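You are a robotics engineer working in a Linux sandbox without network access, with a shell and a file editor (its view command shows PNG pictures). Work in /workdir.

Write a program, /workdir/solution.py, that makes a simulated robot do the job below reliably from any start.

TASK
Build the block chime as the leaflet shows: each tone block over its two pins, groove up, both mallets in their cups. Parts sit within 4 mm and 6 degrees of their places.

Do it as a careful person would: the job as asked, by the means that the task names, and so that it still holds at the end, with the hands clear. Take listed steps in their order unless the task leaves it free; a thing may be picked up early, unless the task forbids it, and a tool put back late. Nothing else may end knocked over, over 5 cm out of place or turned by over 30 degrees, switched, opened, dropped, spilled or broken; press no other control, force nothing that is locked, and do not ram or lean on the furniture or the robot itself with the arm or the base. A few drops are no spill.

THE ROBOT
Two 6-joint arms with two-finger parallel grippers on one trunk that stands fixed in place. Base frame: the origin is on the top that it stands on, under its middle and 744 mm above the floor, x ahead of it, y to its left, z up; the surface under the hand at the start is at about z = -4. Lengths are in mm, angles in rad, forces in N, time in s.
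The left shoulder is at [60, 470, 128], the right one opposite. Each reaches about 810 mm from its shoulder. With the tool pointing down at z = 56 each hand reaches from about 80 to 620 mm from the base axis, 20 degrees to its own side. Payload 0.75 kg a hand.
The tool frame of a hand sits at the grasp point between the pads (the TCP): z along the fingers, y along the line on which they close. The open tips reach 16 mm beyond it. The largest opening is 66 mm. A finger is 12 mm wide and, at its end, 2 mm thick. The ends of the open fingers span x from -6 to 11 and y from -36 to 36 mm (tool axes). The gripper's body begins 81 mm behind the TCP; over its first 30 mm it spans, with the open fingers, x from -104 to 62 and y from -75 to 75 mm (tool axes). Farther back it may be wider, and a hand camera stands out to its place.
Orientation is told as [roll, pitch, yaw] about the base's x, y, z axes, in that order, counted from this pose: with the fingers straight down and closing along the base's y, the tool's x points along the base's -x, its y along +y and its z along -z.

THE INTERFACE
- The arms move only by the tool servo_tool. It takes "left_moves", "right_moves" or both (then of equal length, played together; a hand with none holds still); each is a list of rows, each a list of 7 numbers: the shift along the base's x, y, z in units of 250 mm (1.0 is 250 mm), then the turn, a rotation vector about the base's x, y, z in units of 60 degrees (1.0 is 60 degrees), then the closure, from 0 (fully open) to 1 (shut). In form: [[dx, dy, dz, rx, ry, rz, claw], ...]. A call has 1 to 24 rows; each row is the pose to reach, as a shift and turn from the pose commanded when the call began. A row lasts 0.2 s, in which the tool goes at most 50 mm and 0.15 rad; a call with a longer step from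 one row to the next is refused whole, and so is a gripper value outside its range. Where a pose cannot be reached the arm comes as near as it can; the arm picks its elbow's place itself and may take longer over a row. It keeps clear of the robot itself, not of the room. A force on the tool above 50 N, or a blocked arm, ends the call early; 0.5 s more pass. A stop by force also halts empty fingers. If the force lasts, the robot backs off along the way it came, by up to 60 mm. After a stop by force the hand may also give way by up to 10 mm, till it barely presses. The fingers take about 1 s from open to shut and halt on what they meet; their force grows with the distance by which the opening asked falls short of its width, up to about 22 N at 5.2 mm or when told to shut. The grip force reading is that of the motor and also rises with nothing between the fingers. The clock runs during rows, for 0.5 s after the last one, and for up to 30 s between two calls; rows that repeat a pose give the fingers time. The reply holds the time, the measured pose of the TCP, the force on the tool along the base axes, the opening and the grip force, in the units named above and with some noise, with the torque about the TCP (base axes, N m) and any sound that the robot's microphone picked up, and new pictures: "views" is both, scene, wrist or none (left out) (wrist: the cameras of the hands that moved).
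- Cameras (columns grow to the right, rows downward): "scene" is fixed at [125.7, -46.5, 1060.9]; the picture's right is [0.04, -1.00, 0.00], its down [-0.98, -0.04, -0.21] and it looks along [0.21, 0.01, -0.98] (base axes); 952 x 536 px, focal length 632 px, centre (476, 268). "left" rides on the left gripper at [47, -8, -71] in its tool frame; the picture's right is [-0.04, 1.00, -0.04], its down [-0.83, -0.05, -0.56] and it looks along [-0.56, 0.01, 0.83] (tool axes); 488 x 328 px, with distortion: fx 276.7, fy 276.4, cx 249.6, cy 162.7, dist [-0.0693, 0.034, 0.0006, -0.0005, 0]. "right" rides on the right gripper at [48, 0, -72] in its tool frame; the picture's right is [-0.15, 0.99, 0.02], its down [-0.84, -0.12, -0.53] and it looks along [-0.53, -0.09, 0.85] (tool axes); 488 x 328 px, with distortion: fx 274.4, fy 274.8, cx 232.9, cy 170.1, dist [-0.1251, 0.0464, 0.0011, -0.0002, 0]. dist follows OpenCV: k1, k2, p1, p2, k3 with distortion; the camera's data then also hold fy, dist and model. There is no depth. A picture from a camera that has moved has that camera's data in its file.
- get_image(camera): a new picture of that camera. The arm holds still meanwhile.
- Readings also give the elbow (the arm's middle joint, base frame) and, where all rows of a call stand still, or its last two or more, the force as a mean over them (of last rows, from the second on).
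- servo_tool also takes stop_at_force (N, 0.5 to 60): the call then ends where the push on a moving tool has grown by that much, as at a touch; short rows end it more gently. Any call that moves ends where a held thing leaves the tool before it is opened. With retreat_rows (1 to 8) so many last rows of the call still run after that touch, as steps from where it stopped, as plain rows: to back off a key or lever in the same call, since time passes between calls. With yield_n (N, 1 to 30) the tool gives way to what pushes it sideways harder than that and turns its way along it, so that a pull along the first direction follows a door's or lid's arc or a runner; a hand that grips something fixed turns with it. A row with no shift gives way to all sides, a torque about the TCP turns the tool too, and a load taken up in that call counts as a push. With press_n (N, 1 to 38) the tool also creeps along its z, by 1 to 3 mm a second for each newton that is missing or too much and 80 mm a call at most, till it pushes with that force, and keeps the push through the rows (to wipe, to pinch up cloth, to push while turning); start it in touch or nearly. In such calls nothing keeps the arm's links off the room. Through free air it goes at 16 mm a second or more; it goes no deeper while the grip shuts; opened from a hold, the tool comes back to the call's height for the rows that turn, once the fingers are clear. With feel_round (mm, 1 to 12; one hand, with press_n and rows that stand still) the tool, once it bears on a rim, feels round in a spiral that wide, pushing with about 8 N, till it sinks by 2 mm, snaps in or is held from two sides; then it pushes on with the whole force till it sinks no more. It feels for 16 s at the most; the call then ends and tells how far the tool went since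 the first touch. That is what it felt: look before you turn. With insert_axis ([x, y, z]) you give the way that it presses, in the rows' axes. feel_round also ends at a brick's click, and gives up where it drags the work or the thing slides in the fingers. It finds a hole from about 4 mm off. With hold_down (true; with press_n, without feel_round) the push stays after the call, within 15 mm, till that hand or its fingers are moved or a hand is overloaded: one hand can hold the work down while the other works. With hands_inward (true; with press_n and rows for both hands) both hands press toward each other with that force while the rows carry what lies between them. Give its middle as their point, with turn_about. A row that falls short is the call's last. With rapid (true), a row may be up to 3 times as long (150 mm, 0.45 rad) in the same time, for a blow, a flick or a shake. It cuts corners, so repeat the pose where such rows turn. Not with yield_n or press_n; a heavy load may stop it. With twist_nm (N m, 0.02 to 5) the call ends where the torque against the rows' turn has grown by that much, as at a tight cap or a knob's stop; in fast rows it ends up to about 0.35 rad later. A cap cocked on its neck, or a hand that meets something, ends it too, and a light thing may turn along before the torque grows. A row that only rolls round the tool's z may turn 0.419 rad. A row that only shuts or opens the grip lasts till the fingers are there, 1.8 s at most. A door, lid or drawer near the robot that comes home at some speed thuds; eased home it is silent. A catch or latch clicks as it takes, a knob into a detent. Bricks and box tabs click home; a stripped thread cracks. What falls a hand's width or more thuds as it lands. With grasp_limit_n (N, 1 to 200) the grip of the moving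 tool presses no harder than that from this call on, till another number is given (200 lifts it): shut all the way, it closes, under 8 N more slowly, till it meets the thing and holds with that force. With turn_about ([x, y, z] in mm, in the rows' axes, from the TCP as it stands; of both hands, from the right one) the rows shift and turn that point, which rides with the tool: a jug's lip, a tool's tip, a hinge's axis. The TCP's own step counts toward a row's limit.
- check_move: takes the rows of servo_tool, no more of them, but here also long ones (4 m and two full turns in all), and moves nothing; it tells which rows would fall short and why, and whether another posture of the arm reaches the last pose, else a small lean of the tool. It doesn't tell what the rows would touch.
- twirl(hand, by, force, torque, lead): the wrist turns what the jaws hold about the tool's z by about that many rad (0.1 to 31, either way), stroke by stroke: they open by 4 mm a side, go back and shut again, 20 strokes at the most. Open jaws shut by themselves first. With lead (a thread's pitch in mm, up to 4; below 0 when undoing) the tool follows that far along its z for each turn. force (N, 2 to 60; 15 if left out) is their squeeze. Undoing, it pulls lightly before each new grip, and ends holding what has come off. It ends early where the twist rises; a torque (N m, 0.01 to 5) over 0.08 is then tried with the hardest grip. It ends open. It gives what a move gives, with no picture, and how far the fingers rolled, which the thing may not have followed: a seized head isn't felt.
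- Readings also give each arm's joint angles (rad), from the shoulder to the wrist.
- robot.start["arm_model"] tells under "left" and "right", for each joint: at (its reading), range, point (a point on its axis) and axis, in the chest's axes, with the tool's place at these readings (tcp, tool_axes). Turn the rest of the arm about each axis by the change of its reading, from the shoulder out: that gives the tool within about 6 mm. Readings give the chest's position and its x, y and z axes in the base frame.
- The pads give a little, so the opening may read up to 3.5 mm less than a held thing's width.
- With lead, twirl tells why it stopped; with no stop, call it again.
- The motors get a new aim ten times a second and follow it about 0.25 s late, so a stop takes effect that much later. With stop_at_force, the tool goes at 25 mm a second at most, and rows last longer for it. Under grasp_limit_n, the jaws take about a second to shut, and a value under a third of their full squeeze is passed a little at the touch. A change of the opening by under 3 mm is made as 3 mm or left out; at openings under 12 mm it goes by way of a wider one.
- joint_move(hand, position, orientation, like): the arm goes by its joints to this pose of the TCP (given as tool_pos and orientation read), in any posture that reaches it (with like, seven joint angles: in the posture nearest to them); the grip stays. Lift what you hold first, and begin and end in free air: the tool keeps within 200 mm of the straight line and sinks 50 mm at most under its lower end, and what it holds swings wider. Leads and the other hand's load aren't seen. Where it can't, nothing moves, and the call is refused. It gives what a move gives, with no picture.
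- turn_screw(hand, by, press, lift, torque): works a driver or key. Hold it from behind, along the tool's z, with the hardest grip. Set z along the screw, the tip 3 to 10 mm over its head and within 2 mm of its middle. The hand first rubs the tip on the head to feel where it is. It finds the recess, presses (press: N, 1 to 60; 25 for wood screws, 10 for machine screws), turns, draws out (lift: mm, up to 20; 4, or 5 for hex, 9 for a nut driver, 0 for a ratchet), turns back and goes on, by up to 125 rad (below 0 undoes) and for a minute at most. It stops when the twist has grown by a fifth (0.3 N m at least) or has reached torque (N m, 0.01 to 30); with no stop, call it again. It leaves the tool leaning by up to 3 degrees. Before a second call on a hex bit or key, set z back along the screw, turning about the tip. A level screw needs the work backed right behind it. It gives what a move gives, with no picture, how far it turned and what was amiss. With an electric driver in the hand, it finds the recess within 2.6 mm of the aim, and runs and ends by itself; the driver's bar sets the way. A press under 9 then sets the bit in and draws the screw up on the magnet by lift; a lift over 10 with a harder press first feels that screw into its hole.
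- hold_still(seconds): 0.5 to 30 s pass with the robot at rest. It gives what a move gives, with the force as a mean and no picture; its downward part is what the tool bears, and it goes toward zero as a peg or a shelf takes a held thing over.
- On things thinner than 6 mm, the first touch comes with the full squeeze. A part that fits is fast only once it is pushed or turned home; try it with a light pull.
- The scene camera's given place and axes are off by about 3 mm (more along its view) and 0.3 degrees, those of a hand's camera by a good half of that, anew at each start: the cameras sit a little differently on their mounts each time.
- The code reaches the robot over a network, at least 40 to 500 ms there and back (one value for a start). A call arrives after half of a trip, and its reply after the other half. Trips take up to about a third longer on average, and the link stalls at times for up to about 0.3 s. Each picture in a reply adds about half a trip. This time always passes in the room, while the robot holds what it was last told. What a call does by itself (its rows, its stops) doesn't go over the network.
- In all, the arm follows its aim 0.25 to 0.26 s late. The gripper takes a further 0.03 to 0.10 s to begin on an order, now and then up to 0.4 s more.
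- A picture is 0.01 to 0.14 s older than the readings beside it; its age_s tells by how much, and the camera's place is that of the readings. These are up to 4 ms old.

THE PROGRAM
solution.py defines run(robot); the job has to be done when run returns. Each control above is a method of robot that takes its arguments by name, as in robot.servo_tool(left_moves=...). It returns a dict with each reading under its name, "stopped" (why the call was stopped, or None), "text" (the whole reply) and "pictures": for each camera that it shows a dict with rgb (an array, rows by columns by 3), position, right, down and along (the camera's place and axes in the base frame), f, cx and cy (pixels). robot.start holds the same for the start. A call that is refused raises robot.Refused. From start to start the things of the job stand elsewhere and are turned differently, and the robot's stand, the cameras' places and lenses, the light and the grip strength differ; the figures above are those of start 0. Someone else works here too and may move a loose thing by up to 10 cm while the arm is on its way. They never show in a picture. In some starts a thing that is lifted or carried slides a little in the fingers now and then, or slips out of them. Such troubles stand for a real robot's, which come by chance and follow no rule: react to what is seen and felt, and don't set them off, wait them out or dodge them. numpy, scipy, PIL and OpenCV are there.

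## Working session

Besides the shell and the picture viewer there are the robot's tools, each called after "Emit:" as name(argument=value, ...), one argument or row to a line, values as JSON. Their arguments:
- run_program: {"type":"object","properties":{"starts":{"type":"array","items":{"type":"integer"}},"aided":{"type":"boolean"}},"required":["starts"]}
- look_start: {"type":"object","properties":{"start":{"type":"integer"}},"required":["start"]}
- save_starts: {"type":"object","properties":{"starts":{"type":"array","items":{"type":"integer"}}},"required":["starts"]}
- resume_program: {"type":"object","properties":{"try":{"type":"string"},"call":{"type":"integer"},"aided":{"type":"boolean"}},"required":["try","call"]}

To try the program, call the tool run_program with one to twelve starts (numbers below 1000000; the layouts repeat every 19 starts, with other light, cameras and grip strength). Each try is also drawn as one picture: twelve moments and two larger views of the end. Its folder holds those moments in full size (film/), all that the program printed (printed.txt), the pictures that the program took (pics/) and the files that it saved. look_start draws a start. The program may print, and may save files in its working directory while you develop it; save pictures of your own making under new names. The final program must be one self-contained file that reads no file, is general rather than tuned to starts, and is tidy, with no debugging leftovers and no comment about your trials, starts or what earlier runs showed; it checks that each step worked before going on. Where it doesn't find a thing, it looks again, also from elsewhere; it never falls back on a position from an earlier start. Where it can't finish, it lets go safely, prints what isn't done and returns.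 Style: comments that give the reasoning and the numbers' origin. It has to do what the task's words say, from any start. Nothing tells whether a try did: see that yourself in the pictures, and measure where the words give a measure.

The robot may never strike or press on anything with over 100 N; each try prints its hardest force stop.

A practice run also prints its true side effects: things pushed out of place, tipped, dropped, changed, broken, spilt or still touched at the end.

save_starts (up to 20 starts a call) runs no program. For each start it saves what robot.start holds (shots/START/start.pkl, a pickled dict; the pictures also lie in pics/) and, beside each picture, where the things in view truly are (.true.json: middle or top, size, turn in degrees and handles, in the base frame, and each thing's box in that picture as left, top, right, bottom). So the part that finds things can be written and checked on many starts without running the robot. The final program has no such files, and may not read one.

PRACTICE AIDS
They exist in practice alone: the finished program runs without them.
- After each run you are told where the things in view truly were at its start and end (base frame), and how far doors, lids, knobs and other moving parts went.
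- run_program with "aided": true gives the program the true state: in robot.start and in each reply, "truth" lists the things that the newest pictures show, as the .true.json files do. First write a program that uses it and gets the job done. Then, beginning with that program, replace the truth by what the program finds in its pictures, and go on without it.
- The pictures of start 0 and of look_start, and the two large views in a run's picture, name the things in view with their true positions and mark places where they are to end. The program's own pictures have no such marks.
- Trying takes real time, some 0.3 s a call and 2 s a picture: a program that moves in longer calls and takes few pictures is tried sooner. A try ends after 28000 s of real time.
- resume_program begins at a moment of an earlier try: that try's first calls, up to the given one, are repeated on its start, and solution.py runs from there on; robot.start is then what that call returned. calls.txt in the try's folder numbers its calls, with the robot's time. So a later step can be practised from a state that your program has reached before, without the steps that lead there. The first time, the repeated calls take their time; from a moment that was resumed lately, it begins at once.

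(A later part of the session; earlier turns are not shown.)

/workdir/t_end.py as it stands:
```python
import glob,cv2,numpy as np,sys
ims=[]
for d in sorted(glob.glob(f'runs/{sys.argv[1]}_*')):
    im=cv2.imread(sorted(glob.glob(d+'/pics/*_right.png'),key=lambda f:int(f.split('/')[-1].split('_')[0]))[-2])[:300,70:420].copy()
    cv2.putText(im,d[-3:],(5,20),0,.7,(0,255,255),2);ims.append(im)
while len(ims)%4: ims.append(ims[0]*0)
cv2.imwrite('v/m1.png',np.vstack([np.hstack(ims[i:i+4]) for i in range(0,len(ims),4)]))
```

Emit:
resume_program(
  try="045_start266",
  call=403,
)

```text
start 266: the program ran to its end; ended at 788 s after 219 calls; force stops 0; side effects: none; picture: runs/051_start266/film.png
truly, at the start (base frame, mm): chime base middle [455.0, -114.0, 19.0], turned -85.0 degrees; pinned rail middle [233.0, -146.0, 18.0], turned -82.0 degrees; pinned rail middle [284.0, -23.0, 18.0], turned -92.0 degrees; red grooved tone block middle [487.0, -335.0, 5.0], turned -151.0 degrees; orange grooved tone block middle [188.0, 158.0, 5.0], turned -165.0 degrees; yellow grooved tone block middle [433.0, -438.0, 5.0], turned 0.0 degrees; green grooved tone block middle [427.0, 88.0, 5.0], turned 0.0 degrees; blue grooved tone block middle [75.0, -317.0, 5.0], turned 141.0 degrees; purple grooved tone block middle [558.0, 210.0, 5.0], turned -17.0 degrees; mallet middle [287.0, -331.0, 72.0], turned -84.0 degrees; mallet middle [291.0, -399.0, 72.0], turned -84.0 degrees; slim dark foil packet middle [245.0, 303.0, 6.0], turned 6.0 degrees; slim copper foil packet middle [414.0, 320.0, 6.0], turned 6.0 degrees; slim silver foil packet middle [237.0, 383.0, 6.0], turned 6.0 degrees; slim copper foil packet middle [406.0, 399.0, 6.0], turned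 6.0 degrees; leaflet middle [659.0, -94.0, 120.0], turned -84.0 degrees
truly, at the end (base frame, mm): chime base middle [455.0, -114.0, 19.0], turned -85.0 degrees; pinned rail middle [397.0, -102.0, 35.0], turned -78.0 degrees; pinned rail middle [510.0, -93.0, 35.0], turned -93.0 degrees; red grooved tone block middle [446.0, 7.0, 44.0], turned -176.0 degrees; orange grooved tone block middle [449.0, -37.0, 44.0], turned -175.0 degrees; yellow grooved tone block middle [451.0, -77.0, 44.0], turned 5.0 degrees; green grooved tone block middle [455.0, -119.0, 44.0], turned 5.0 degrees; blue grooved tone block middle [457.0, -161.0, 44.0], turned -175.0 degrees; purple grooved tone block middle [558.0, 210.0, 5.0], turned -17.0 degrees; mallet middle [287.0, -331.0, 72.0], turned -84.0 degrees; mallet middle [291.0, -399.0, 72.0], turned -84.0 degrees; short divider middle [314.0, -645.0, 16.0], turned -84.0 degrees; short divider middle [348.0, -641.0, 16.0], turned -84.0 degrees; press base middle [374.0, 572.0, 94.0], turned -84.0 degrees; short divider middle [382.0, -638.0, 16.0], turned -84.0 degrees; press beam middle [260.0, 561.0, 7.0], turned -84.0 degrees
[622] END calls 622 pics 18 real s 129.87 cpu 7.78
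```

```bash
cd /workdir && grep -E "PICK|RELAY|PLACED|SETBACK|CRASH|MISSED" runs/051_start266/log.txt | cut -c1-170
```

```text
[473] RELAY blue block (220.0,-20.0,0.0 y0.0 t0.0) 7.07 5.45 0.39
[497] PICK blue block right (77.5,-316.2,0.0 y140.9 t0.0) cost 5.45 grasp (9.4,-0.0,20.5 y180.0 t36.0) open 40.97
[550] PICK blue block right (77.5,-316.3,0.1 y140.9 t0.0) cost 6.51 grasp (27.0,-0.0,21.0 y180.0 t18.0) open 40.97
[583] PICK blue block right (219.4,-20.4,0.2 y-179.9 t0.1) cost 0.39 grasp (0.0,0.0,20.0 y180.0 t0.0) open 40.97
[619] PLACED blue block (459.4,-159.4,38.0 y-174.9 t0.2) [-1.04 -0.72 -0.18 -0.99 -1.39  0.09] True
```

```bash
cd /workdir && export OMP_NUM_THREADS=1 && python build.py final && rm -rf old/src_052 && cp -r src old/src_052 && cp solution.py old/final_052.py && awk 'length>100' solution.py; grep -c DBG solution.py; wc -l solution.py; python -c "import solution"; grep -niE "open\(|pickle|truth|trial|practice|earlier run|start [0-9]" solution.py; diff old/final_043.py solution.py
```

```text
0
1919 solution.py
1130c1130
<         self.snags = []             # places where a finger met something unforeseen
---
>         self.snags = []             # places where a grasp has failed
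1532c1532,1533
<                 if not arm.can_descend_to(shift(*5 * towards / norm(towards)) @ tool):
---
>                 # Drawn in, the arm sags less, so its commands end up a good centimetre lower.
>                 if not arm.can_descend_to(shift(*5 * towards / norm(towards), -15) @ tool):
1624a1626
>         self.snags.append(tool[:3, 3])      # struck off again once the grip has worked
1629d1630
<                 self.snags.append(tool[:3, 3])
1633a1635
>         self.snags.pop()
1903d1904
<                 setbacks.append(str(why))
1905c1906,1907
<                 if setbacks.count(str(why)) == 5:       # this trouble will not go away
---
>                 setbacks.append((str(why), len(self.chime())))
>                 if setbacks.count(setbacks[-1]) == 5:       # the same trouble at the same stage
```

Emit:
run_program(
  starts=[271,272,273,274,275,276,277,278,279,281,282,285],
)

```text
start 271: the program ran to its end; ended at 782 s after 519 calls; force stops 0; side effects: none; picture: runs/052_start271/film.png
truly, at the start (base frame, mm): chime base middle [446.0, -269.0, 21.0], turned -87.0 degrees; pinned rail middle [176.0, -258.0, 20.0], turned -64.0 degrees; pinned rail middle [279.0, -195.0, 20.0], turned -80.0 degrees; red grooved tone block middle [288.0, -552.0, 7.0], turned -170.0 degrees; orange grooved tone block middle [484.0, 47.0, 7.0], turned 0.0 degrees; yellow grooved tone block middle [503.0, -537.0, 7.0], turned -2.0 degrees; green grooved tone block middle [466.0, -36.0, 7.0], turned -6.0 degrees; blue grooved tone block middle [438.0, -476.0, 7.0], turned 9.0 degrees; purple grooved tone block middle [377.0, 116.0, 7.0], turned 180.0 degrees; mallet middle [306.0, -432.0, 76.0], turned -83.0 degrees; mallet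 middle [314.0, -501.0, 76.0], turned -83.0 degrees; press base middle [374.0, 474.0, 95.0], turned -83.0 degrees; leaflet middle [591.0, 499.0, 122.0], turned -83.0 degrees; press beam middle [259.0, 460.0, 7.0], turned -83.0 degrees; slim copper foil packet middle [409.0, 301.0, 7.0], turned 7.0 degrees; wing nut middle [191.0, 353.0, 9.0], turned -83.0 degrees
truly, at the end (base frame, mm): chime base middle [446.0, -269.0, 21.0], turned -87.0 degrees; pinned rail middle [387.0, -257.0, 37.0], turned -79.0 degrees; pinned rail middle [505.0, -250.0, 37.0], turned -94.0 degrees; red grooved tone block middle [440.0, -146.0, 46.0], turned 4.0 degrees; orange grooved tone block middle [443.0, -190.0, 46.0], turned 3.0 degrees; yellow grooved tone block middle [446.0, -233.0, 46.0], turned 3.0 degrees; green grooved tone block middle [448.0, -275.0, 46.0], turned 4.0 degrees; blue grooved tone block middle [450.0, -319.0, 46.0], turned 4.0 degrees; purple grooved tone block middle [451.0, -362.0, 46.0], turned -177.0 degrees; mallet middle [420.0, -413.0, 88.0], turned -82.0 degrees; mallet middle [489.0, -407.0, 88.0], turned -81.0 degrees; short divider middle [335.0, -744.0, 17.0], turned -83.0 degrees; short divider middle [370.0, -740.0, 17.0], turned -83.0 degrees; press base middle [374.0, 474.0, 95.0], turned -83.0 degrees; short divider middle [405.0, -736.0, 17.0], turned -83.0 degrees; press beam middle [259.0, 460.0, 7.0], turned -83.0 degrees
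The chime is built.

start 272: the program ran to its end; ended at 851 s after 713 calls; force stops 0; side effects: none; picture: runs/052_start272/film.png
truly, at the start (base frame, mm): chime base middle [424.0, -135.0, 13.0], turned -89.0 degrees; pinned rail middle [267.0, -124.0, 12.0], turned -75.0 degrees; pinned rail middle [140.0, -162.0, 12.0], turned -86.0 degrees; red grooved tone block middle [355.0, -386.0, 0.0], turned -104.0 degrees; orange grooved tone block middle [405.0, 145.0, 0.0], turned -147.0 degrees; yellow grooved tone block middle [501.0, -512.0, 0.0], turned 165.0 degrees; green grooved tone block middle [258.0, 74.0, 0.0], turned 49.0 degrees; blue grooved tone block middle [508.0, -384.0, 0.0], turned -72.0 degrees; purple grooved tone block middle [576.0, 202.0, 0.0], turned 34.0 degrees; mallet middle [283.0, -346.0, 60.0], turned -86.0 degrees; mallet middle [285.0, -407.0, 60.0], turned -86.0 degrees; leaflet middle [653.0, -86.0, 130.0], turned -85.0 degrees; slim dark foil packet middle [252.0, 292.0, 2.0], turned 4.0 degrees; slim copper foil packet middle [421.0, 306.0, 2.0], turned 4.0 degrees; slim silver foil packet middle [245.0, 372.0, 2.0], turned 4.0 degrees; slim copper foil packet middle [415.0, 385.0, 2.0], turned 4.0 degrees
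truly, at the end (base frame, mm): chime base middle [423.0, -136.0, 13.0], turned -90.0 degrees; pinned rail middle [371.0, -122.0, 27.0], turned -83.0 degrees; pinned rail middle [473.0, -123.0, 27.0], turned -97.0 degrees; red grooved tone block middle [423.0, -29.0, 35.0], turned -1.0 degrees; orange grooved tone block middle [421.0, -67.0, 35.0], turned 180.0 degrees; yellow grooved tone block middle [423.0, -104.0, 35.0], turned 180.0 degrees; green grooved tone block middle [421.0, -142.0, 35.0], turned 0.0 degrees; blue grooved tone block middle [422.0, -178.0, 35.0], turned 0.0 degrees; purple grooved tone block middle [422.0, -216.0, 35.0], turned 0.0 degrees; mallet middle [449.0, -259.0, 71.0], turned -85.0 degrees; mallet middle [393.0, -259.0, 71.0], turned -66.0 degrees; short divider middle [304.0, -656.0, 12.0], turned -86.0 degrees; short divider middle [337.0, -654.0, 12.0], turned -86.0 degrees; short divider middle [371.0, -651.0, 12.0], turned -86.0 degrees; press beam middle [272.0, 550.0, 4.0], turned -86.0 degrees; press base middle [386.0, 559.0, 91.0], turned -86.0 degrees
Setback: the first mallet is not seen to sit true in its place.
The chime is built.

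start 273: the program ran to its end; ended at 1992 s after 763 calls; force stops 0; side effects: none; picture: runs/052_start273/film.png
truly, at the start (base frame, mm): chime base middle [382.0, -141.0, 21.0], turned -90.0 degrees; pinned rail middle [238.0, -164.0, 20.0], turned -102.0 degrees; pinned rail middle [115.0, -223.0, 20.0], turned 84.0 degrees; red grooved tone block middle [395.0, -391.0, 8.0], turned -7.0 degrees; orange grooved tone block middle [277.0, 210.0, 8.0], turned -179.0 degrees; yellow grooved tone block middle [310.0, -531.0, 8.0], turned -173.0 degrees; green grooved tone block middle [422.0, 138.0, 8.0], turned -175.0 degrees; blue grooved tone block middle [481.0, -522.0, 8.0], turned 46.0 degrees; purple grooved tone block middle [158.0, 42.0, 8.0], turned 47.0 degrees; mallet middle [233.0, -366.0, 73.0], turned -91.0 degrees; mallet middle [230.0, -428.0, 73.0], turned -87.0 degrees; slim dark foil packet middle [265.0, 270.0, 9.0], turned -1.0 degrees; slim copper foil packet middle [435.0, 266.0, 9.0], turned -1.0 degrees; leaflet middle [621.0, -111.0, 124.0], turned -88.0 degrees; slim silver foil packet middle [267.0, 350.0, 9.0], turned -1.0 degrees; slim copper foil packet middle [437.0, 346.0, 9.0], turned -1.0 degrees
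truly, at the end (base frame, mm): chime base middle [382.0, -141.0, 21.0], turned -90.0 degrees; pinned rail middle [327.0, -126.0, 36.0], turned -83.0 degrees; pinned rail middle [437.0, -126.0, 36.0], turned 83.0 degrees; red grooved tone block middle [381.0, -26.0, 45.0], turned 0.0 degrees; orange grooved tone block middle [382.0, -66.0, 45.0], turned 0.0 degrees; yellow grooved tone block middle [381.0, -107.0, 45.0], turned -180.0 degrees; green grooved tone block middle [382.0, -146.0, 45.0], turned 0.0 degrees; blue grooved tone block middle [382.0, -187.0, 45.0], turned 0.0 degrees; purple grooved tone block middle [381.0, -226.0, 45.0], turned 0.0 degrees; mallet middle [410.0, -273.0, 84.0], turned -90.0 degrees; mallet middle [354.0, -272.0, 84.0], turned -86.0 degrees; short divider middle [291.0, -681.0, 19.0], turned -91.0 degrees; short divider middle [256.0, -680.0, 19.0], turned -91.0 degrees; short divider middle [221.0, -680.0, 19.0], turned -91.0 degrees; long divider middle [325.0, -682.0, 19.0], turned -91.0 degrees; long divider middle [360.0, -683.0, 19.0], turned -91.0 degrees
Setback: the right arm stopped in row 16 (right hand): the held thing left the tool; the commanded pose is now the measured one.
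Setback: the red block was not found.
Setback: the second mallet is not seen to sit true in its place.
The chime is built.

start 274: the program ran to its end; ended at 756 s after 553 calls; force stops 0; side effects: none; picture: runs/052_start274/film.png
truly, at the start (base frame, mm): chime base middle [400.0, -119.0, 17.0], turned -89.0 degrees; pinned rail middle [103.0, -235.0, 16.0], turned 104.0 degrees; pinned rail middle [232.0, -88.0, 16.0], turned -106.0 degrees; red grooved tone block middle [353.0, -321.0, 4.0], turned 0.0 degrees; orange grooved tone block middle [240.0, 83.0, 4.0], turned 173.0 degrees; yellow grooved tone block middle [401.0, -505.0, 4.0], turned 58.0 degrees; green grooved tone block middle [393.0, 86.0, 4.0], turned 2.0 degrees; blue grooved tone block middle [363.0, -398.0, 4.0], turned -179.0 degrees; purple grooved tone block middle [545.0, 181.0, 4.0], turned -92.0 degrees; mallet middle [248.0, -346.0, 65.0], turned -90.0 degrees; mallet middle [245.0, -408.0, 65.0], turned -90.0 degrees; slim dark foil packet middle [266.0, 292.0, 7.0], turned 0.0 degrees; slim copper foil packet middle [436.0, 292.0, 7.0], turned 0.0 degrees; leaflet middle [611.0, -195.0, 131.0], turned -91.0 degrees; slim silver foil packet middle [266.0, 372.0, 7.0], turned 0.0 degrees; slim copper foil packet middle [436.0, 372.0, 7.0], turned 0.0 degrees
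truly, at the end (base frame, mm): chime base middle [400.0, -119.0, 17.0], turned -89.0 degrees; pinned rail middle [348.0, -106.0, 31.0], turned 99.0 degrees; pinned rail middle [451.0, -104.0, 31.0], turned -96.0 degrees; red grooved tone block middle [397.0, -12.0, 39.0], turned 1.0 degrees; orange grooved tone block middle [397.0, -50.0, 39.0], turned -179.0 degrees; yellow grooved tone block middle [399.0, -87.0, 39.0], turned 1.0 degrees; green grooved tone block middle [400.0, -124.0, 39.0], turned -179.0 degrees; blue grooved tone block middle [401.0, -162.0, 39.0], turned -179.0 degrees; purple grooved tone block middle [403.0, -199.0, 39.0], turned -179.0 degrees; mallet middle [431.0, -241.0, 75.0], turned -90.0 degrees; mallet middle [376.0, -241.0, 75.0], turned -89.0 degrees; short divider middle [276.0, -658.0, 17.0], turned -90.0 degrees; short divider middle [312.0, -658.0, 17.0], turned -90.0 degrees; short divider middle [241.0, -658.0, 17.0], turned -90.0 degrees; long divider middle [347.0, -658.0, 17.0], turned -90.0 degrees; long divider middle [383.0, -658.0, 17.0], turned -90.0 degrees
The chime is built.

start 275: the program ran to its end; ended at 834 s after 597 calls; force stops 0; side effects: none; picture: runs/052_start275/film.png
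truly, at the start (base frame, mm): chime base middle [378.0, -102.0, 22.0], turned 100.0 degrees; pinned rail middle [173.0, 4.0, 22.0], turned 89.0 degrees; pinned rail middle [106.0, -196.0, 22.0], turned 104.0 degrees; red grooved tone block middle [392.0, -312.0, 8.0], turned 2.0 degrees; orange grooved tone block middle [388.0, 163.0, 8.0], turned 5.0 degrees; yellow grooved tone block middle [349.0, -488.0, 8.0], turned -22.0 degrees; green grooved tone block middle [417.0, 118.0, 8.0], turned -171.0 degrees; blue grooved tone block middle [462.0, -387.0, 8.0], turned -170.0 degrees; purple grooved tone block middle [563.0, 219.0, 8.0], turned -7.0 degrees; mallet middle [267.0, -316.0, 77.0], turned -85.0 degrees; mallet middle [273.0, -385.0, 77.0], turned -85.0 degrees; slim dark foil packet middle [229.0, 320.0, 9.0], turned 5.0 degrees; leaflet middle [635.0, -65.0, 135.0], turned -86.0 degrees; slim copper foil packet middle [398.0, 335.0, 9.0], turned 5.0 degrees; slim silver foil packet middle [222.0, 399.0, 9.0], turned 5.0 degrees; slim copper foil packet middle [391.0, 414.0, 9.0], turned 5.0 degrees
truly, at the end (base frame, mm): chime base middle [378.0, -102.0, 22.0], turned 100.0 degrees; pinned rail middle [439.0, -107.0, 39.0], turned 107.0 degrees; pinned rail middle [322.0, -127.0, 39.0], turned 93.0 degrees; red grooved tone block middle [398.0, -224.0, 48.0], turned 9.0 degrees; orange grooved tone block middle [391.0, -181.0, 48.0], turned -170.0 degrees; yellow grooved tone block middle [382.0, -139.0, 48.0], turned 9.0 degrees; green grooved tone block middle [377.0, -96.0, 48.0], turned 9.0 degrees; blue grooved tone block middle [369.0, -53.0, 48.0], turned -171.0 degrees; purple grooved tone block middle [362.0, -11.0, 48.0], turned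 9.0 degrees; mallet middle [322.0, 32.0, 89.0], turned -9.0 degrees; mallet middle [386.0, 42.0, 89.0], turned -64.0 degrees; short divider middle [286.0, -629.0, 19.0], turned -85.0 degrees; short divider middle [321.0, -626.0, 19.0], turned -85.0 degrees; short divider middle [356.0, -623.0, 19.0], turned -85.0 degrees; long divider middle [392.0, -620.0, 19.0], turned -85.0 degrees; press base middle [361.0, 587.0, 97.0], turned -85.0 degrees
The chime is built.

start 276: the program ran to its end; ended at 675 s after 492 calls; force stops 0; side effects: none; picture: runs/052_start276/film.png
truly, at the start (base frame, mm): chime base middle [426.0, -140.0, 17.0], turned -89.0 degrees; pinned rail middle [183.0, -212.0, 16.0], turned -46.0 degrees; pinned rail middle [419.0, -417.0, 16.0], turned -4.0 degrees; red grooved tone block middle [416.0, -360.0, 3.0], turned -1.0 degrees; orange grooved tone block middle [209.0, 85.0, 3.0], turned -20.0 degrees; yellow grooved tone block middle [464.0, -474.0, 3.0], turned 3.0 degrees; green grooved tone block middle [170.0, -19.0, 3.0], turned 6.0 degrees; blue grooved tone block middle [468.0, -527.0, 3.0], turned 1.0 degrees; purple grooved tone block middle [486.0, 162.0, 3.0], turned 121.0 degrees; mallet middle [251.0, -362.0, 72.0], turned -89.0 degrees; mallet middle [252.0, -430.0, 72.0], turned -89.0 degrees; slim dark foil packet middle [262.0, 276.0, 3.0], turned 1.0 degrees; slim copper foil packet middle [432.0, 279.0, 3.0], turned 1.0 degrees; leaflet middle [637.0, -162.0, 118.0], turned -90.0 degrees; long divider middle [394.0, -672.0, 14.0], turned -89.0 degrees; long divider middle [358.0, -672.0, 14.0], turned -89.0 degrees
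truly, at the end (base frame, mm): chime base middle [426.0, -140.0, 17.0], turned -89.0 degrees; pinned rail middle [367.0, -125.0, 33.0], turned -81.0 degrees; pinned rail middle [485.0, -123.0, 33.0], turned 84.0 degrees; red grooved tone block middle [423.0, -18.0, 43.0], turned 1.0 degrees; orange grooved tone block middle [424.0, -61.0, 43.0], turned 1.0 degrees; yellow grooved tone block middle [426.0, -104.0, 43.0], turned 1.0 degrees; green grooved tone block middle [426.0, -147.0, 43.0], turned 1.0 degrees; blue grooved tone block middle [428.0, -188.0, 43.0], turned 1.0 degrees; purple grooved tone block middle [428.0, -231.0, 43.0], turned -179.0 degrees; mallet middle [398.0, -279.0, 84.0], turned -88.0 degrees; mallet middle [459.0, -280.0, 84.0], turned -69.0 degrees; short divider middle [287.0, -673.0, 14.0], turned -89.0 degrees; short divider middle [251.0, -674.0, 14.0], turned -89.0 degrees; short divider middle [322.0, -673.0, 14.0], turned -89.0 degrees; long divider middle [358.0, -672.0, 14.0], turned -89.0 degrees; press base middle [412.0, 534.0, 92.0], turned -89.0 degrees
The chime is built.

start 277: the program ran to its end; ended at 612 s after 498 calls; force stops 0; side effects: none; picture: runs/052_start277/film.png
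truly, at the start (base frame, mm): chime base middle [385.0, -210.0, 16.0], turned -89.0 degrees; pinned rail middle [204.0, -209.0, 15.0], turned 94.0 degrees; red grooved tone block middle [376.0, -451.0, 2.0], turned -5.0 degrees; orange grooved tone block middle [233.0, 43.0, 2.0], turned 76.0 degrees; yellow grooved tone block middle [330.0, -528.0, 2.0], turned 12.0 degrees; green grooved tone block middle [404.0, 13.0, 2.0], turned -3.0 degrees; blue grooved tone block middle [530.0, -524.0, 2.0], turned 176.0 degrees; purple grooved tone block middle [396.0, 146.0, 2.0], turned -9.0 degrees; mallet middle [212.0, -403.0, 71.0], turned -91.0 degrees; mallet middle [209.0, -472.0, 71.0], turned -91.0 degrees; slim dark foil packet middle [237.0, 232.0, 2.0], turned -1.0 degrees; slim copper foil packet middle [407.0, 230.0, 2.0], turned -1.0 degrees; slim copper foil packet middle [408.0, 310.0, 2.0], turned -1.0 degrees; leaflet middle [607.0, -207.0, 135.0], turned -91.0 degrees
truly, at the end (base frame, mm): chime base middle [385.0, -210.0, 16.0], turned -89.0 degrees; pinned rail middle [442.0, -194.0, 32.0], turned -96.0 degrees; pinned rail middle [325.0, -195.0, 32.0], turned 98.0 degrees; red grooved tone block middle [381.0, -88.0, 41.0], turned 1.0 degrees; orange grooved tone block middle [382.0, -131.0, 41.0], turned 1.0 degrees; yellow grooved tone block middle [383.0, -172.0, 41.0], turned 1.0 degrees; green grooved tone block middle [384.0, -215.0, 41.0], turned 0.0 degrees; blue grooved tone block middle [384.0, -258.0, 41.0], turned -180.0 degrees; purple grooved tone block middle [387.0, -300.0, 41.0], turned -180.0 degrees; mallet middle [358.0, -351.0, 82.0], turned -90.0 degrees; mallet middle [420.0, -348.0, 82.0], turned -71.0 degrees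; short divider middle [273.0, -719.0, 12.0], turned -91.0 degrees; long divider middle [307.0, -719.0, 12.0], turned -91.0 degrees; short divider middle [240.0, -718.0, 12.0], turned -91.0 degrees; long divider middle [340.0, -719.0, 12.0], turned -91.0 degrees; short divider middle [206.0, -718.0, 12.0], turned -91.0 degrees
The chime is built.

start 278: the program ran to its end; ended at 775 s after 496 calls; force stops 0; side effects: none; picture: runs/052_start278/film.png
truly, at the start (base frame, mm): chime base middle [426.0, -125.0, 17.0], turned -86.0 degrees; pinned rail middle [184.0, -177.0, 17.0], turned 76.0 degrees; pinned rail middle [263.0, -144.0, 17.0], turned -83.0 degrees; red grooved tone block middle [441.0, -313.0, 4.0], turned 5.0 degrees; orange grooved tone block middle [430.0, 179.0, 4.0], turned 151.0 degrees; yellow grooved tone block middle [443.0, -448.0, 4.0], turned -170.0 degrees; green grooved tone block middle [310.0, 62.0, 4.0], turned -6.0 degrees; blue grooved tone block middle [609.0, -381.0, 4.0], turned 18.0 degrees; purple grooved tone block middle [172.0, 149.0, 4.0], turned 74.0 degrees; mallet middle [265.0, -326.0, 70.0], turned -86.0 degrees; mallet middle [267.0, -393.0, 70.0], turned -86.0 degrees; slim dark foil packet middle [240.0, 310.0, 4.0], turned 4.0 degrees; slim copper foil packet middle [409.0, 321.0, 4.0], turned 4.0 degrees; slim silver foil packet middle [234.0, 389.0, 4.0], turned 4.0 degrees; slim copper foil packet middle [404.0, 401.0, 4.0], turned 4.0 degrees; leaflet middle [640.0, -74.0, 129.0], turned -86.0 degrees
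truly, at the end (base frame, mm): chime base middle [426.0, -125.0, 17.0], turned -86.0 degrees; pinned rail middle [481.0, -106.0, 33.0], turned 87.0 degrees; pinned rail middle [369.0, -114.0, 33.0], turned -79.0 degrees; red grooved tone block middle [417.0, -9.0, 42.0], turned 4.0 degrees; orange grooved tone block middle [420.0, -49.0, 42.0], turned 4.0 degrees; yellow grooved tone block middle [424.0, -89.0, 42.0], turned -175.0 degrees; green grooved tone block middle [426.0, -130.0, 42.0], turned 4.0 degrees; blue grooved tone block middle [430.0, -170.0, 42.0], turned 4.0 degrees; purple grooved tone block middle [433.0, -212.0, 42.0], turned 5.0 degrees; mallet middle [465.0, -256.0, 81.0], turned -86.0 degrees; mallet middle [402.0, -261.0, 81.0], turned -86.0 degrees; short divider middle [281.0, -640.0, 15.0], turned -86.0 degrees; short divider middle [316.0, -638.0, 15.0], turned -86.0 degrees; short divider middle [350.0, -635.0, 15.0], turned -86.0 degrees; press base middle [377.0, 575.0, 93.0], turned -86.0 degrees; long divider middle [385.0, -633.0, 15.0], turned -86.0 degrees
The chime is built.

start 279: the program ran to its end; ended at 829 s after 608 calls; force stops 0; side effects: none; picture: runs/052_start279/film.png
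truly, at the start (base frame, mm): chime base middle [419.0, -132.0, 16.0], turned -84.0 degrees; pinned rail middle [187.0, -137.0, 15.0], turned -91.0 degrees; pinned rail middle [265.0, -165.0, 15.0], turned -79.0 degrees; red grooved tone block middle [435.0, -364.0, 2.0], turned -166.0 degrees; orange grooved tone block middle [461.0, 142.0, 2.0], turned 9.0 degrees; yellow grooved tone block middle [526.0, -433.0, 2.0], turned -7.0 degrees; green grooved tone block middle [402.0, 82.0, 2.0], turned 2.0 degrees; blue grooved tone block middle [446.0, -516.0, 2.0], turned 171.0 degrees; purple grooved tone block middle [446.0, 220.0, 2.0], turned -11.0 degrees; mallet middle [271.0, -339.0, 71.0], turned -86.0 degrees; mallet middle [272.0, -408.0, 71.0], turned -86.0 degrees; slim dark foil packet middle [251.0, 295.0, 3.0], turned 4.0 degrees; slim copper foil packet middle [420.0, 306.0, 3.0], turned 4.0 degrees; leaflet middle [641.0, -131.0, 123.0], turned -88.0 degrees; slim silver foil packet middle [246.0, 375.0, 3.0], turned 4.0 degrees; slim copper foil packet middle [416.0, 386.0, 3.0], turned 4.0 degrees
truly, at the end (base frame, mm): chime base middle [419.0, -132.0, 16.0], turned -84.0 degrees; pinned rail middle [476.0, -109.0, 32.0], turned -91.0 degrees; pinned rail middle [359.0, -121.0, 32.0], turned -77.0 degrees; red grooved tone block middle [406.0, -8.0, 42.0], turned -174.0 degrees; orange grooved tone block middle [411.0, -52.0, 42.0], turned -174.0 degrees; yellow grooved tone block middle [415.0, -94.0, 42.0], turned 6.0 degrees; green grooved tone block middle [420.0, -136.0, 42.0], turned -174.0 degrees; blue grooved tone block middle [424.0, -179.0, 42.0], turned -174.0 degrees; purple grooved tone block middle [430.0, -220.0, 42.0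], turned -174.0 degrees; mallet middle [464.0, -268.0, 83.0], turned -87.0 degrees; mallet middle [399.0, -276.0, 83.0], turned -87.0 degrees; short divider middle [283.0, -654.0, 13.0], turned -86.0 degrees; short divider middle [319.0, -652.0, 13.0], turned -86.0 degrees; short divider middle [354.0, -650.0, 13.0], turned -86.0 degrees; press base middle [390.0, 559.0, 91.0], turned -86.0 degrees; press beam middle [275.0, 552.0, 4.0], turned -86.0 degrees
Setback: the second mallet is not seen to sit true in its place.
The chime is built.

start 281: the program ran to its end; ended at 969 s after 765 calls; force stops 0; side effects: none; picture: runs/052_start281/film.png
truly, at the start (base frame, mm): chime base middle [450.0, -222.0, 13.0], turned -85.0 degrees; pinned rail middle [246.0, -219.0, 12.0], turned -73.0 degrees; pinned rail middle [315.0, -213.0, 12.0], turned -89.0 degrees; red grooved tone block middle [457.0, -439.0, 0.0], turned 6.0 degrees; orange grooved tone block middle [551.0, 68.0, 0.0], turned -153.0 degrees; yellow grooved tone block middle [350.0, -521.0, 0.0], turned 176.0 degrees; green grooved tone block middle [216.0, -3.0, 0.0], turned -168.0 degrees; blue grooved tone block middle [119.0, -305.0, 0.0], turned -42.0 degrees; purple grooved tone block middle [366.0, 58.0, 0.0], turned -22.0 degrees; mallet middle [296.0, -403.0, 62.0], turned -85.0 degrees; mallet middle [299.0, -466.0, 62.0], turned -85.0 degrees; slim dark foil packet middle [261.0, 233.0, 2.0], turned 5.0 degrees; slim copper foil packet middle [430.0, 248.0, 2.0], turned 5.0 degrees; slim silver foil packet middle [254.0, 313.0, 2.0], turned 5.0 degrees; slim copper foil packet middle [423.0, 328.0, 2.0], turned 5.0 degrees; wing nut middle [207.0, 387.0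, 4.0], turned -85.0 degrees
truly, at the end (base frame, mm): chime base middle [449.0, -222.0, 13.0], turned -86.0 degrees; pinned rail middle [396.0, -211.0, 28.0], turned -78.0 degrees; pinned rail middle [501.0, -203.0, 28.0], turned -93.0 degrees; red grooved tone block middle [441.0, -112.0, 36.0], turned 5.0 degrees; orange grooved tone block middle [444.0, -149.0, 36.0], turned 4.0 degrees; yellow grooved tone block middle [447.0, -188.0, 36.0], turned -176.0 degrees; green grooved tone block middle [449.0, -226.0, 36.0], turned -175.0 degrees; blue grooved tone block middle [452.0, -264.0, 36.0], turned -175.0 degrees; purple grooved tone block middle [455.0, -303.0, 36.0], turned 5.0 degrees; mallet middle [428.0, -350.0, 73.0], turned -65.0 degrees; mallet middle [487.0, -346.0, 73.0], turned -84.0 degrees; short divider middle [316.0, -715.0, 12.0], turned -85.0 degrees; short divider middle [351.0, -712.0, 12.0], turned -85.0 degrees; short divider middle [386.0, -709.0, 12.0], turned -85.0 degrees; press base middle [393.0, 501.0, 90.0], turned -85.0 degrees; press beam middle [279.0, 491.0, 2.0], turned -85.0 degrees
Setback: the red block is not seen to sit true in its place.
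Setback: the second mallet is not seen to sit true in its place.
The chime is built.

start 282: the program ran to its end; ended at 928 s after 620 calls; force stops 0; side effects: none; picture: runs/052_start282/film.png
truly, at the start (base frame, mm): chime base middle [423.0, -204.0, 19.0], turned 93.0 degrees; pinned rail middle [150.0, -105.0, 19.0], turned 106.0 degrees; pinned rail middle [253.0, -152.0, 19.0], turned -86.0 degrees; red grooved tone block middle [427.0, -401.0, 6.0], turned -4.0 degrees; orange grooved tone block middle [283.0, 106.0, 6.0], turned -166.0 degrees; yellow grooved tone block middle [370.0, -536.0, 6.0], turned -3.0 degrees; green grooved tone block middle [427.0, 21.0, 6.0], turned -3.0 degrees; blue grooved tone block middle [406.0, -457.0, 6.0], turned 5.0 degrees; purple grooved tone block middle [429.0, 129.0, 6.0], turned 113.0 degrees; mallet middle [280.0, -412.0, 71.0], turned -86.0 degrees; mallet middle [282.0, -478.0, 71.0], turned -86.0 degrees; slim copper foil packet middle [420.0, 236.0, 8.0], turned 4.0 degrees; slim dark foil packet middle [251.0, 223.0, 8.0], turned 4.0 degrees; slim copper foil packet middle [414.0, 316.0, 8.0], turned 4.0 degrees; slim silver foil packet middle [245.0, 303.0, 8.0], turned 4.0 degrees; leaflet middle [639.0, -168.0, 134.0], turned -88.0 degrees
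truly, at the end (base frame, mm): chime base middle [423.0, -204.0, 19.0], turned 93.0 degrees; pinned rail middle [479.0, -216.0, 35.0], turned 100.0 degrees; pinned rail middle [369.0, -221.0, 35.0], turned -94.0 degrees; red grooved tone block middle [429.0, -318.0, 43.0], turned 3.0 degrees; orange grooved tone block middle [428.0, -279.0, 43.0], turned -177.0 degrees; yellow grooved tone block middle [425.0, -240.0, 43.0], turned 3.0 degrees; green grooved tone block middle [423.0, -199.0, 43.0], turned 3.0 degrees; blue grooved tone block middle [421.0, -159.0, 43.0], turned 3.0 degrees; purple grooved tone block middle [419.0, -119.0, 43.0], turned -177.0 degrees; mallet middle [387.0, -74.0, 82.0], turned 38.0 degrees; mallet middle [445.0, -71.0, 82.0], turned 154.0 degrees; short divider middle [298.0, -726.0, 18.0], turned -86.0 degrees; short divider middle [332.0, -723.0, 18.0], turned -86.0 degrees; short divider middle [367.0, -721.0, 18.0], turned -86.0 degrees; press base middle [386.0, 489.0, 96.0], turned -86.0 degrees; press beam middle [271.0, 480.0, 8.0], turned -86.0 degrees
Setback: the first mallet is not seen to sit true in its place.
Setback: the first mallet is not seen to sit true in its place.
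The chime is built.

start 285: the program ran to its end; ended at 839 s after 752 calls; force stops 0; side effects: none; picture: runs/052_start285/film.png
truly, at the start (base frame, mm): chime base middle [455.0, -114.0, 19.0], turned -85.0 degrees; pinned rail middle [233.0, -146.0, 18.0], turned -82.0 degrees; pinned rail middle [284.0, -23.0, 18.0], turned -92.0 degrees; red grooved tone block middle [487.0, -335.0, 5.0], turned -151.0 degrees; orange grooved tone block middle [188.0, 158.0, 5.0], turned -165.0 degrees; yellow grooved tone block middle [433.0, -438.0, 5.0], turned 0.0 degrees; green grooved tone block middle [427.0, 88.0, 5.0], turned 0.0 degrees; blue grooved tone block middle [75.0, -317.0, 5.0], turned 141.0 degrees; purple grooved tone block middle [558.0, 210.0, 5.0], turned -17.0 degrees; mallet middle [287.0, -331.0, 72.0], turned -84.0 degrees; mallet middle [291.0, -399.0, 72.0], turned -84.0 degrees; slim dark foil packet middle [245.0, 303.0, 6.0], turned 6.0 degrees; slim copper foil packet middle [414.0, 320.0, 6.0], turned 6.0 degrees; slim silver foil packet middle [237.0, 383.0, 6.0], turned 6.0 degrees; slim copper foil packet middle [406.0, 399.0, 6.0], turned 6.0 degrees; leaflet middle [659.0, -94.0, 120.0], turned -84.0 degrees
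truly, at the end (base frame, mm): chime base middle [455.0, -114.0, 19.0], turned -85.0 degrees; pinned rail middle [396.0, -104.0, 35.0], turned -78.0 degrees; pinned rail middle [509.0, -94.0, 35.0], turned -92.0 degrees; red grooved tone block middle [444.0, 4.0, 44.0], turned -175.0 degrees; orange grooved tone block middle [448.0, -37.0, 44.0], turned 5.0 degrees; yellow grooved tone block middle [450.0, -79.0, 44.0], turned 5.0 degrees; green grooved tone block middle [453.0, -121.0, 44.0], turned 5.0 degrees; blue grooved tone block middle [457.0, -162.0, 44.0], turned -175.0 degrees; purple grooved tone block middle [461.0, -202.0, 44.0], turned 5.0 degrees; mallet middle [494.0, -248.0, 84.0], turned -85.0 degrees; mallet middle [433.0, -253.0, 84.0], turned -85.0 degrees; short divider middle [314.0, -645.0, 16.0], turned -84.0 degrees; short divider middle [348.0, -641.0, 16.0], turned -84.0 degrees; short divider middle [382.0, -638.0, 16.0], turned -84.0 degrees; press base middle [374.0, 572.0, 94.0], turned -84.0 degrees; press beam middle [260.0, 561.0, 7.0], turned -84.0 degrees
The chime is built.
```

```bash
cd /workdir && cat > /tmp/t052.txt <<'EOF'
271 446 -269 21 -87; 387 -257 37 -79; 505 -250 37 -94; 440 -146 46 4; 443 -190 46 3; 446 -233 46 3; 448 -275 46 4; 450 -319 46 4; 451 -362 46 -177; 420 -413 88 -82; 489 -407 88 -81
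272 423 -136 13 -90; 371 -122 27 -83; 473 -123 27 -97; 423 -29 35 -1; 421 -67 35 180; 423 -104 35 180; 421 -142 35 0; 422 -178 35 0; 422 -216 35 0; 449 -259 71 -85; 393 -259 71 -66
273 382 -141 21 -90; 327 -126 36 -83; 437 -126 36 83; 381 -26 45 0; 382 -66 45 0; 381 -107 45 -180; 382 -146 45 0; 382 -187 45 0; 381 -226 45 0; 410 -273 84 -90; 354 -272 84 -86
274 400 -119 17 -89; 348 -106 31 99; 451 -104 31 -96; 397 -12 39 1; 397 -50 39 -179; 399 -87 39 1; 400 -124 39 -179; 401 -162 39 -179; 403 -199 39 -179; 431 -241 75 -90; 376 -241 75 -89
275 378 -102 22 100; 439 -107 39 107; 322 -127 39 93; 398 -224 48 9; 391 -181 48 -170; 382 -139 48 9; 377 -96 48 9; 369 -53 48 -171; 362 -11 48 9; 322 32 89 -9; 386 42 89 -64
276 426 -140 17 -89; 367 -125 33 -81; 485 -123 33 84; 423 -18 43 1; 424 -61 43 1; 426 -104 43 1; 426 -147 43 1; 428 -188 43 1; 428 -231 43 -179; 398 -279 84 -88; 459 -280 84 -69
277 385 -210 16 -89; 442 -194 32 -96; 325 -195 32 98; 381 -88 41 1; 382 -131 41 1; 383 -172 41 1; 384 -215 41 0; 384 -258 41 -180; 387 -300 41 -180; 358 -351 82 -90; 420 -348 82 -71
278 426 -125 17 -86; 481 -106 33 87; 369 -114 33 -79; 417 -9 42 4; 420 -49 42 4; 424 -89 42 -175; 426 -130 42 4; 430 -170 42 4; 433 -212 42 5; 465 -256 81 -86; 402 -261 81 -86
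279 419 -132 16 -84; 476 -109 32 -91; 359 -121 32 -77; 406 -8 42 -174; 411 -52 42 -174; 415 -94 42 6; 420 -136 42 -174; 424 -179 42 -174; 430 -220 42 -174; 464 -268 83 -87; 399 -276 83 -87
281 449 -222 13 -86; 396 -211 28 -78; 501 -203 28 -93; 441 -112 36 5; 444 -149 36 4; 447 -188 36 -176; 449 -226 36 -175; 452 -264 36 -175; 455 -303 36 5; 428 -350 73 -65; 487 -346 73 -84
282 423 -204 19 93; 479 -216 35 100; 369 -221 35 -94; 429 -318 43 3; 428 -279 43 -177; 425 -240 43 3; 423 -199 43 3; 421 -159 43 3; 419 -119 43 -177; 387 -74 82 38; 445 -71 82 154
285 455 -114 19 -85; 396 -104 35 -78; 509 -94 35 -92; 444 4 44 -175; 448 -37 44 5; 450 -79 44 5; 453 -121 44 5; 457 -162 44 -175; 461 -202 44 5; 494 -248 84 -85; 433 -253 84 -85
EOF
export OMP_NUM_THREADS=1; cat t_true.py; python t_true.py /tmp/t052.txt; python t_end.py 052; cmp solution.py old/final_052.py && echo same; ls runs | tail -15
```

```text
import numpy as np,sys
# base, 2 rails, 6 blocks, 2 mallets: x y z deg
for line in open(sys.argv[1]):
    n,*v=line.replace(';',' ').split();v=np.array(v,float).reshape(11,4);b=v[0];a=np.radians(b[3])
    p=(v[1:,:2]-b[:2])@np.array([[np.cos(a),-np.sin(a)],[np.sin(a),np.cos(a)]])
    nom=np.array([(-15,55*np.sign(q[1])) for q in p[:2]]+[(40*i-115,0) for i in range(6)]+[(131,30*np.sign(q[1])) for q in p[8:]])
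    s=(p*nom).sum()/(nom**2).sum();e=np.linalg.norm(p-s*nom,axis=1)
    ang=v[1:9,3]-b[3]-np.r_[-7.125*np.sign(p[:2,1]),[90]*6];ang=abs((ang+90)%180-90)
    print(n,f's {s:.2f} rails {e[:2].max():.1f} blocks {e[2:8].max():.1f} mallets {e[8:].max():.1f} mm; turn {ang.max():.1f} deg; height spread',np.ptp(v[1:3,2]),np.ptp(v[3:9,2]),np.ptp(v[9:,2]),'rel',((v[[1,3,9],2]-b[2])/s).round())
271 s 1.08 rails 1.5 blocks 2.6 mallets 3.6 mm; turn 1.0 deg; height spread 0.0 0.0 0.0 rel [15. 23. 62.]
272 s 0.93 rails 1.7 blocks 2.4 mallets 2.1 mm; turn 1.0 deg; height spread 0.0 0.0 0.0 rel [15. 24. 62.]
273 s 1.00 rails 0.0 blocks 1.4 mallets 2.2 mm; turn 0.1 deg; height spread 0.0 0.0 0.0 rel [15. 24. 63.]
274 s 0.93 rails 0.5 blocks 2.0 mallets 1.9 mm; turn 0.9 deg; height spread 0.0 0.0 0.0 rel [15. 24. 62.]
275 s 1.08 rails 1.3 blocks 2.6 mallets 0.9 mm; turn 1.0 deg; height spread 0.0 0.0 0.0 rel [16. 24. 62.]
276 s 1.06 rails 0.8 blocks 1.7 mallets 1.9 mm; turn 0.9 deg; height spread 0.0 0.0 0.0 rel [15. 24. 63.]
277 s 1.06 rails 1.5 blocks 1.9 mallets 2.8 mm; turn 1.0 deg; height spread 0.0 0.0 0.0 rel [15. 24. 62.]
278 s 1.02 rails 0.3 blocks 1.3 mallets 2.9 mm; turn 1.0 deg; height spread 0.0 0.0 0.0 rel [16. 25. 63.]
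279 s 1.07 rails 1.2 blocks 3.0 mallets 2.9 mm; turn 0.1 deg; height spread 0.0 0.0 0.0 rel [15. 24. 62.]
281 s 0.96 rails 0.9 blocks 1.2 mallets 1.0 mm; turn 1.0 deg; height spread 0.0 0.0 0.0 rel [16. 24. 62.]
282 s 1.00 rails 0.9 blocks 1.1 mallets 1.2 mm; turn 0.1 deg; height spread 0.0 0.0 0.0 rel [16. 24. 63.]
285 s 1.04 rails 1.6 blocks 3.1 mallets 4.1 mm; turn 0.1 deg; height spread 0.0 0.0 0.0 rel [15. 24. 63.]
same
049_start262
050_start262
051_start266
052_start271
052_start272
052_start273
052_start274
052_start275
052_start276
052_start277
052_start278
052_start279
052_start281
052_start282
052_start285
```

```bash
cd /workdir && for d in runs/052_*; do echo "== $d"; cat $d/printed.txt; done
```

```text
== runs/052_start271
The chime is built.
== runs/052_start272
Setback: the first mallet is not seen to sit true in its place.
The chime is built.
== runs/052_start273
Setback: the right arm stopped in row 16 (right hand): the held thing left the tool; the commanded pose is now the measured one.
Setback: the red block was not found.
Setback: the second mallet is not seen to sit true in its place.
The chime is built.
== runs/052_start274
The chime is built.
== runs/052_start275
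The chime is built.
== runs/052_start276
The chime is built.
== runs/052_start277
The chime is built.
== runs/052_start278
The chime is built.
== runs/052_start279
Setback: the second mallet is not seen to sit true in its place.
The chime is built.
== runs/052_start281
Setback: the red block is not seen to sit true in its place.
Setback: the second mallet is not seen to sit true in its place.
The chime is built.
== runs/052_start282
Setback: the first mallet is not seen to sit true in its place.
Setback: the first mallet is not seen to sit true in its place.
The chime is built.
== runs/052_start285
The chime is built.
```

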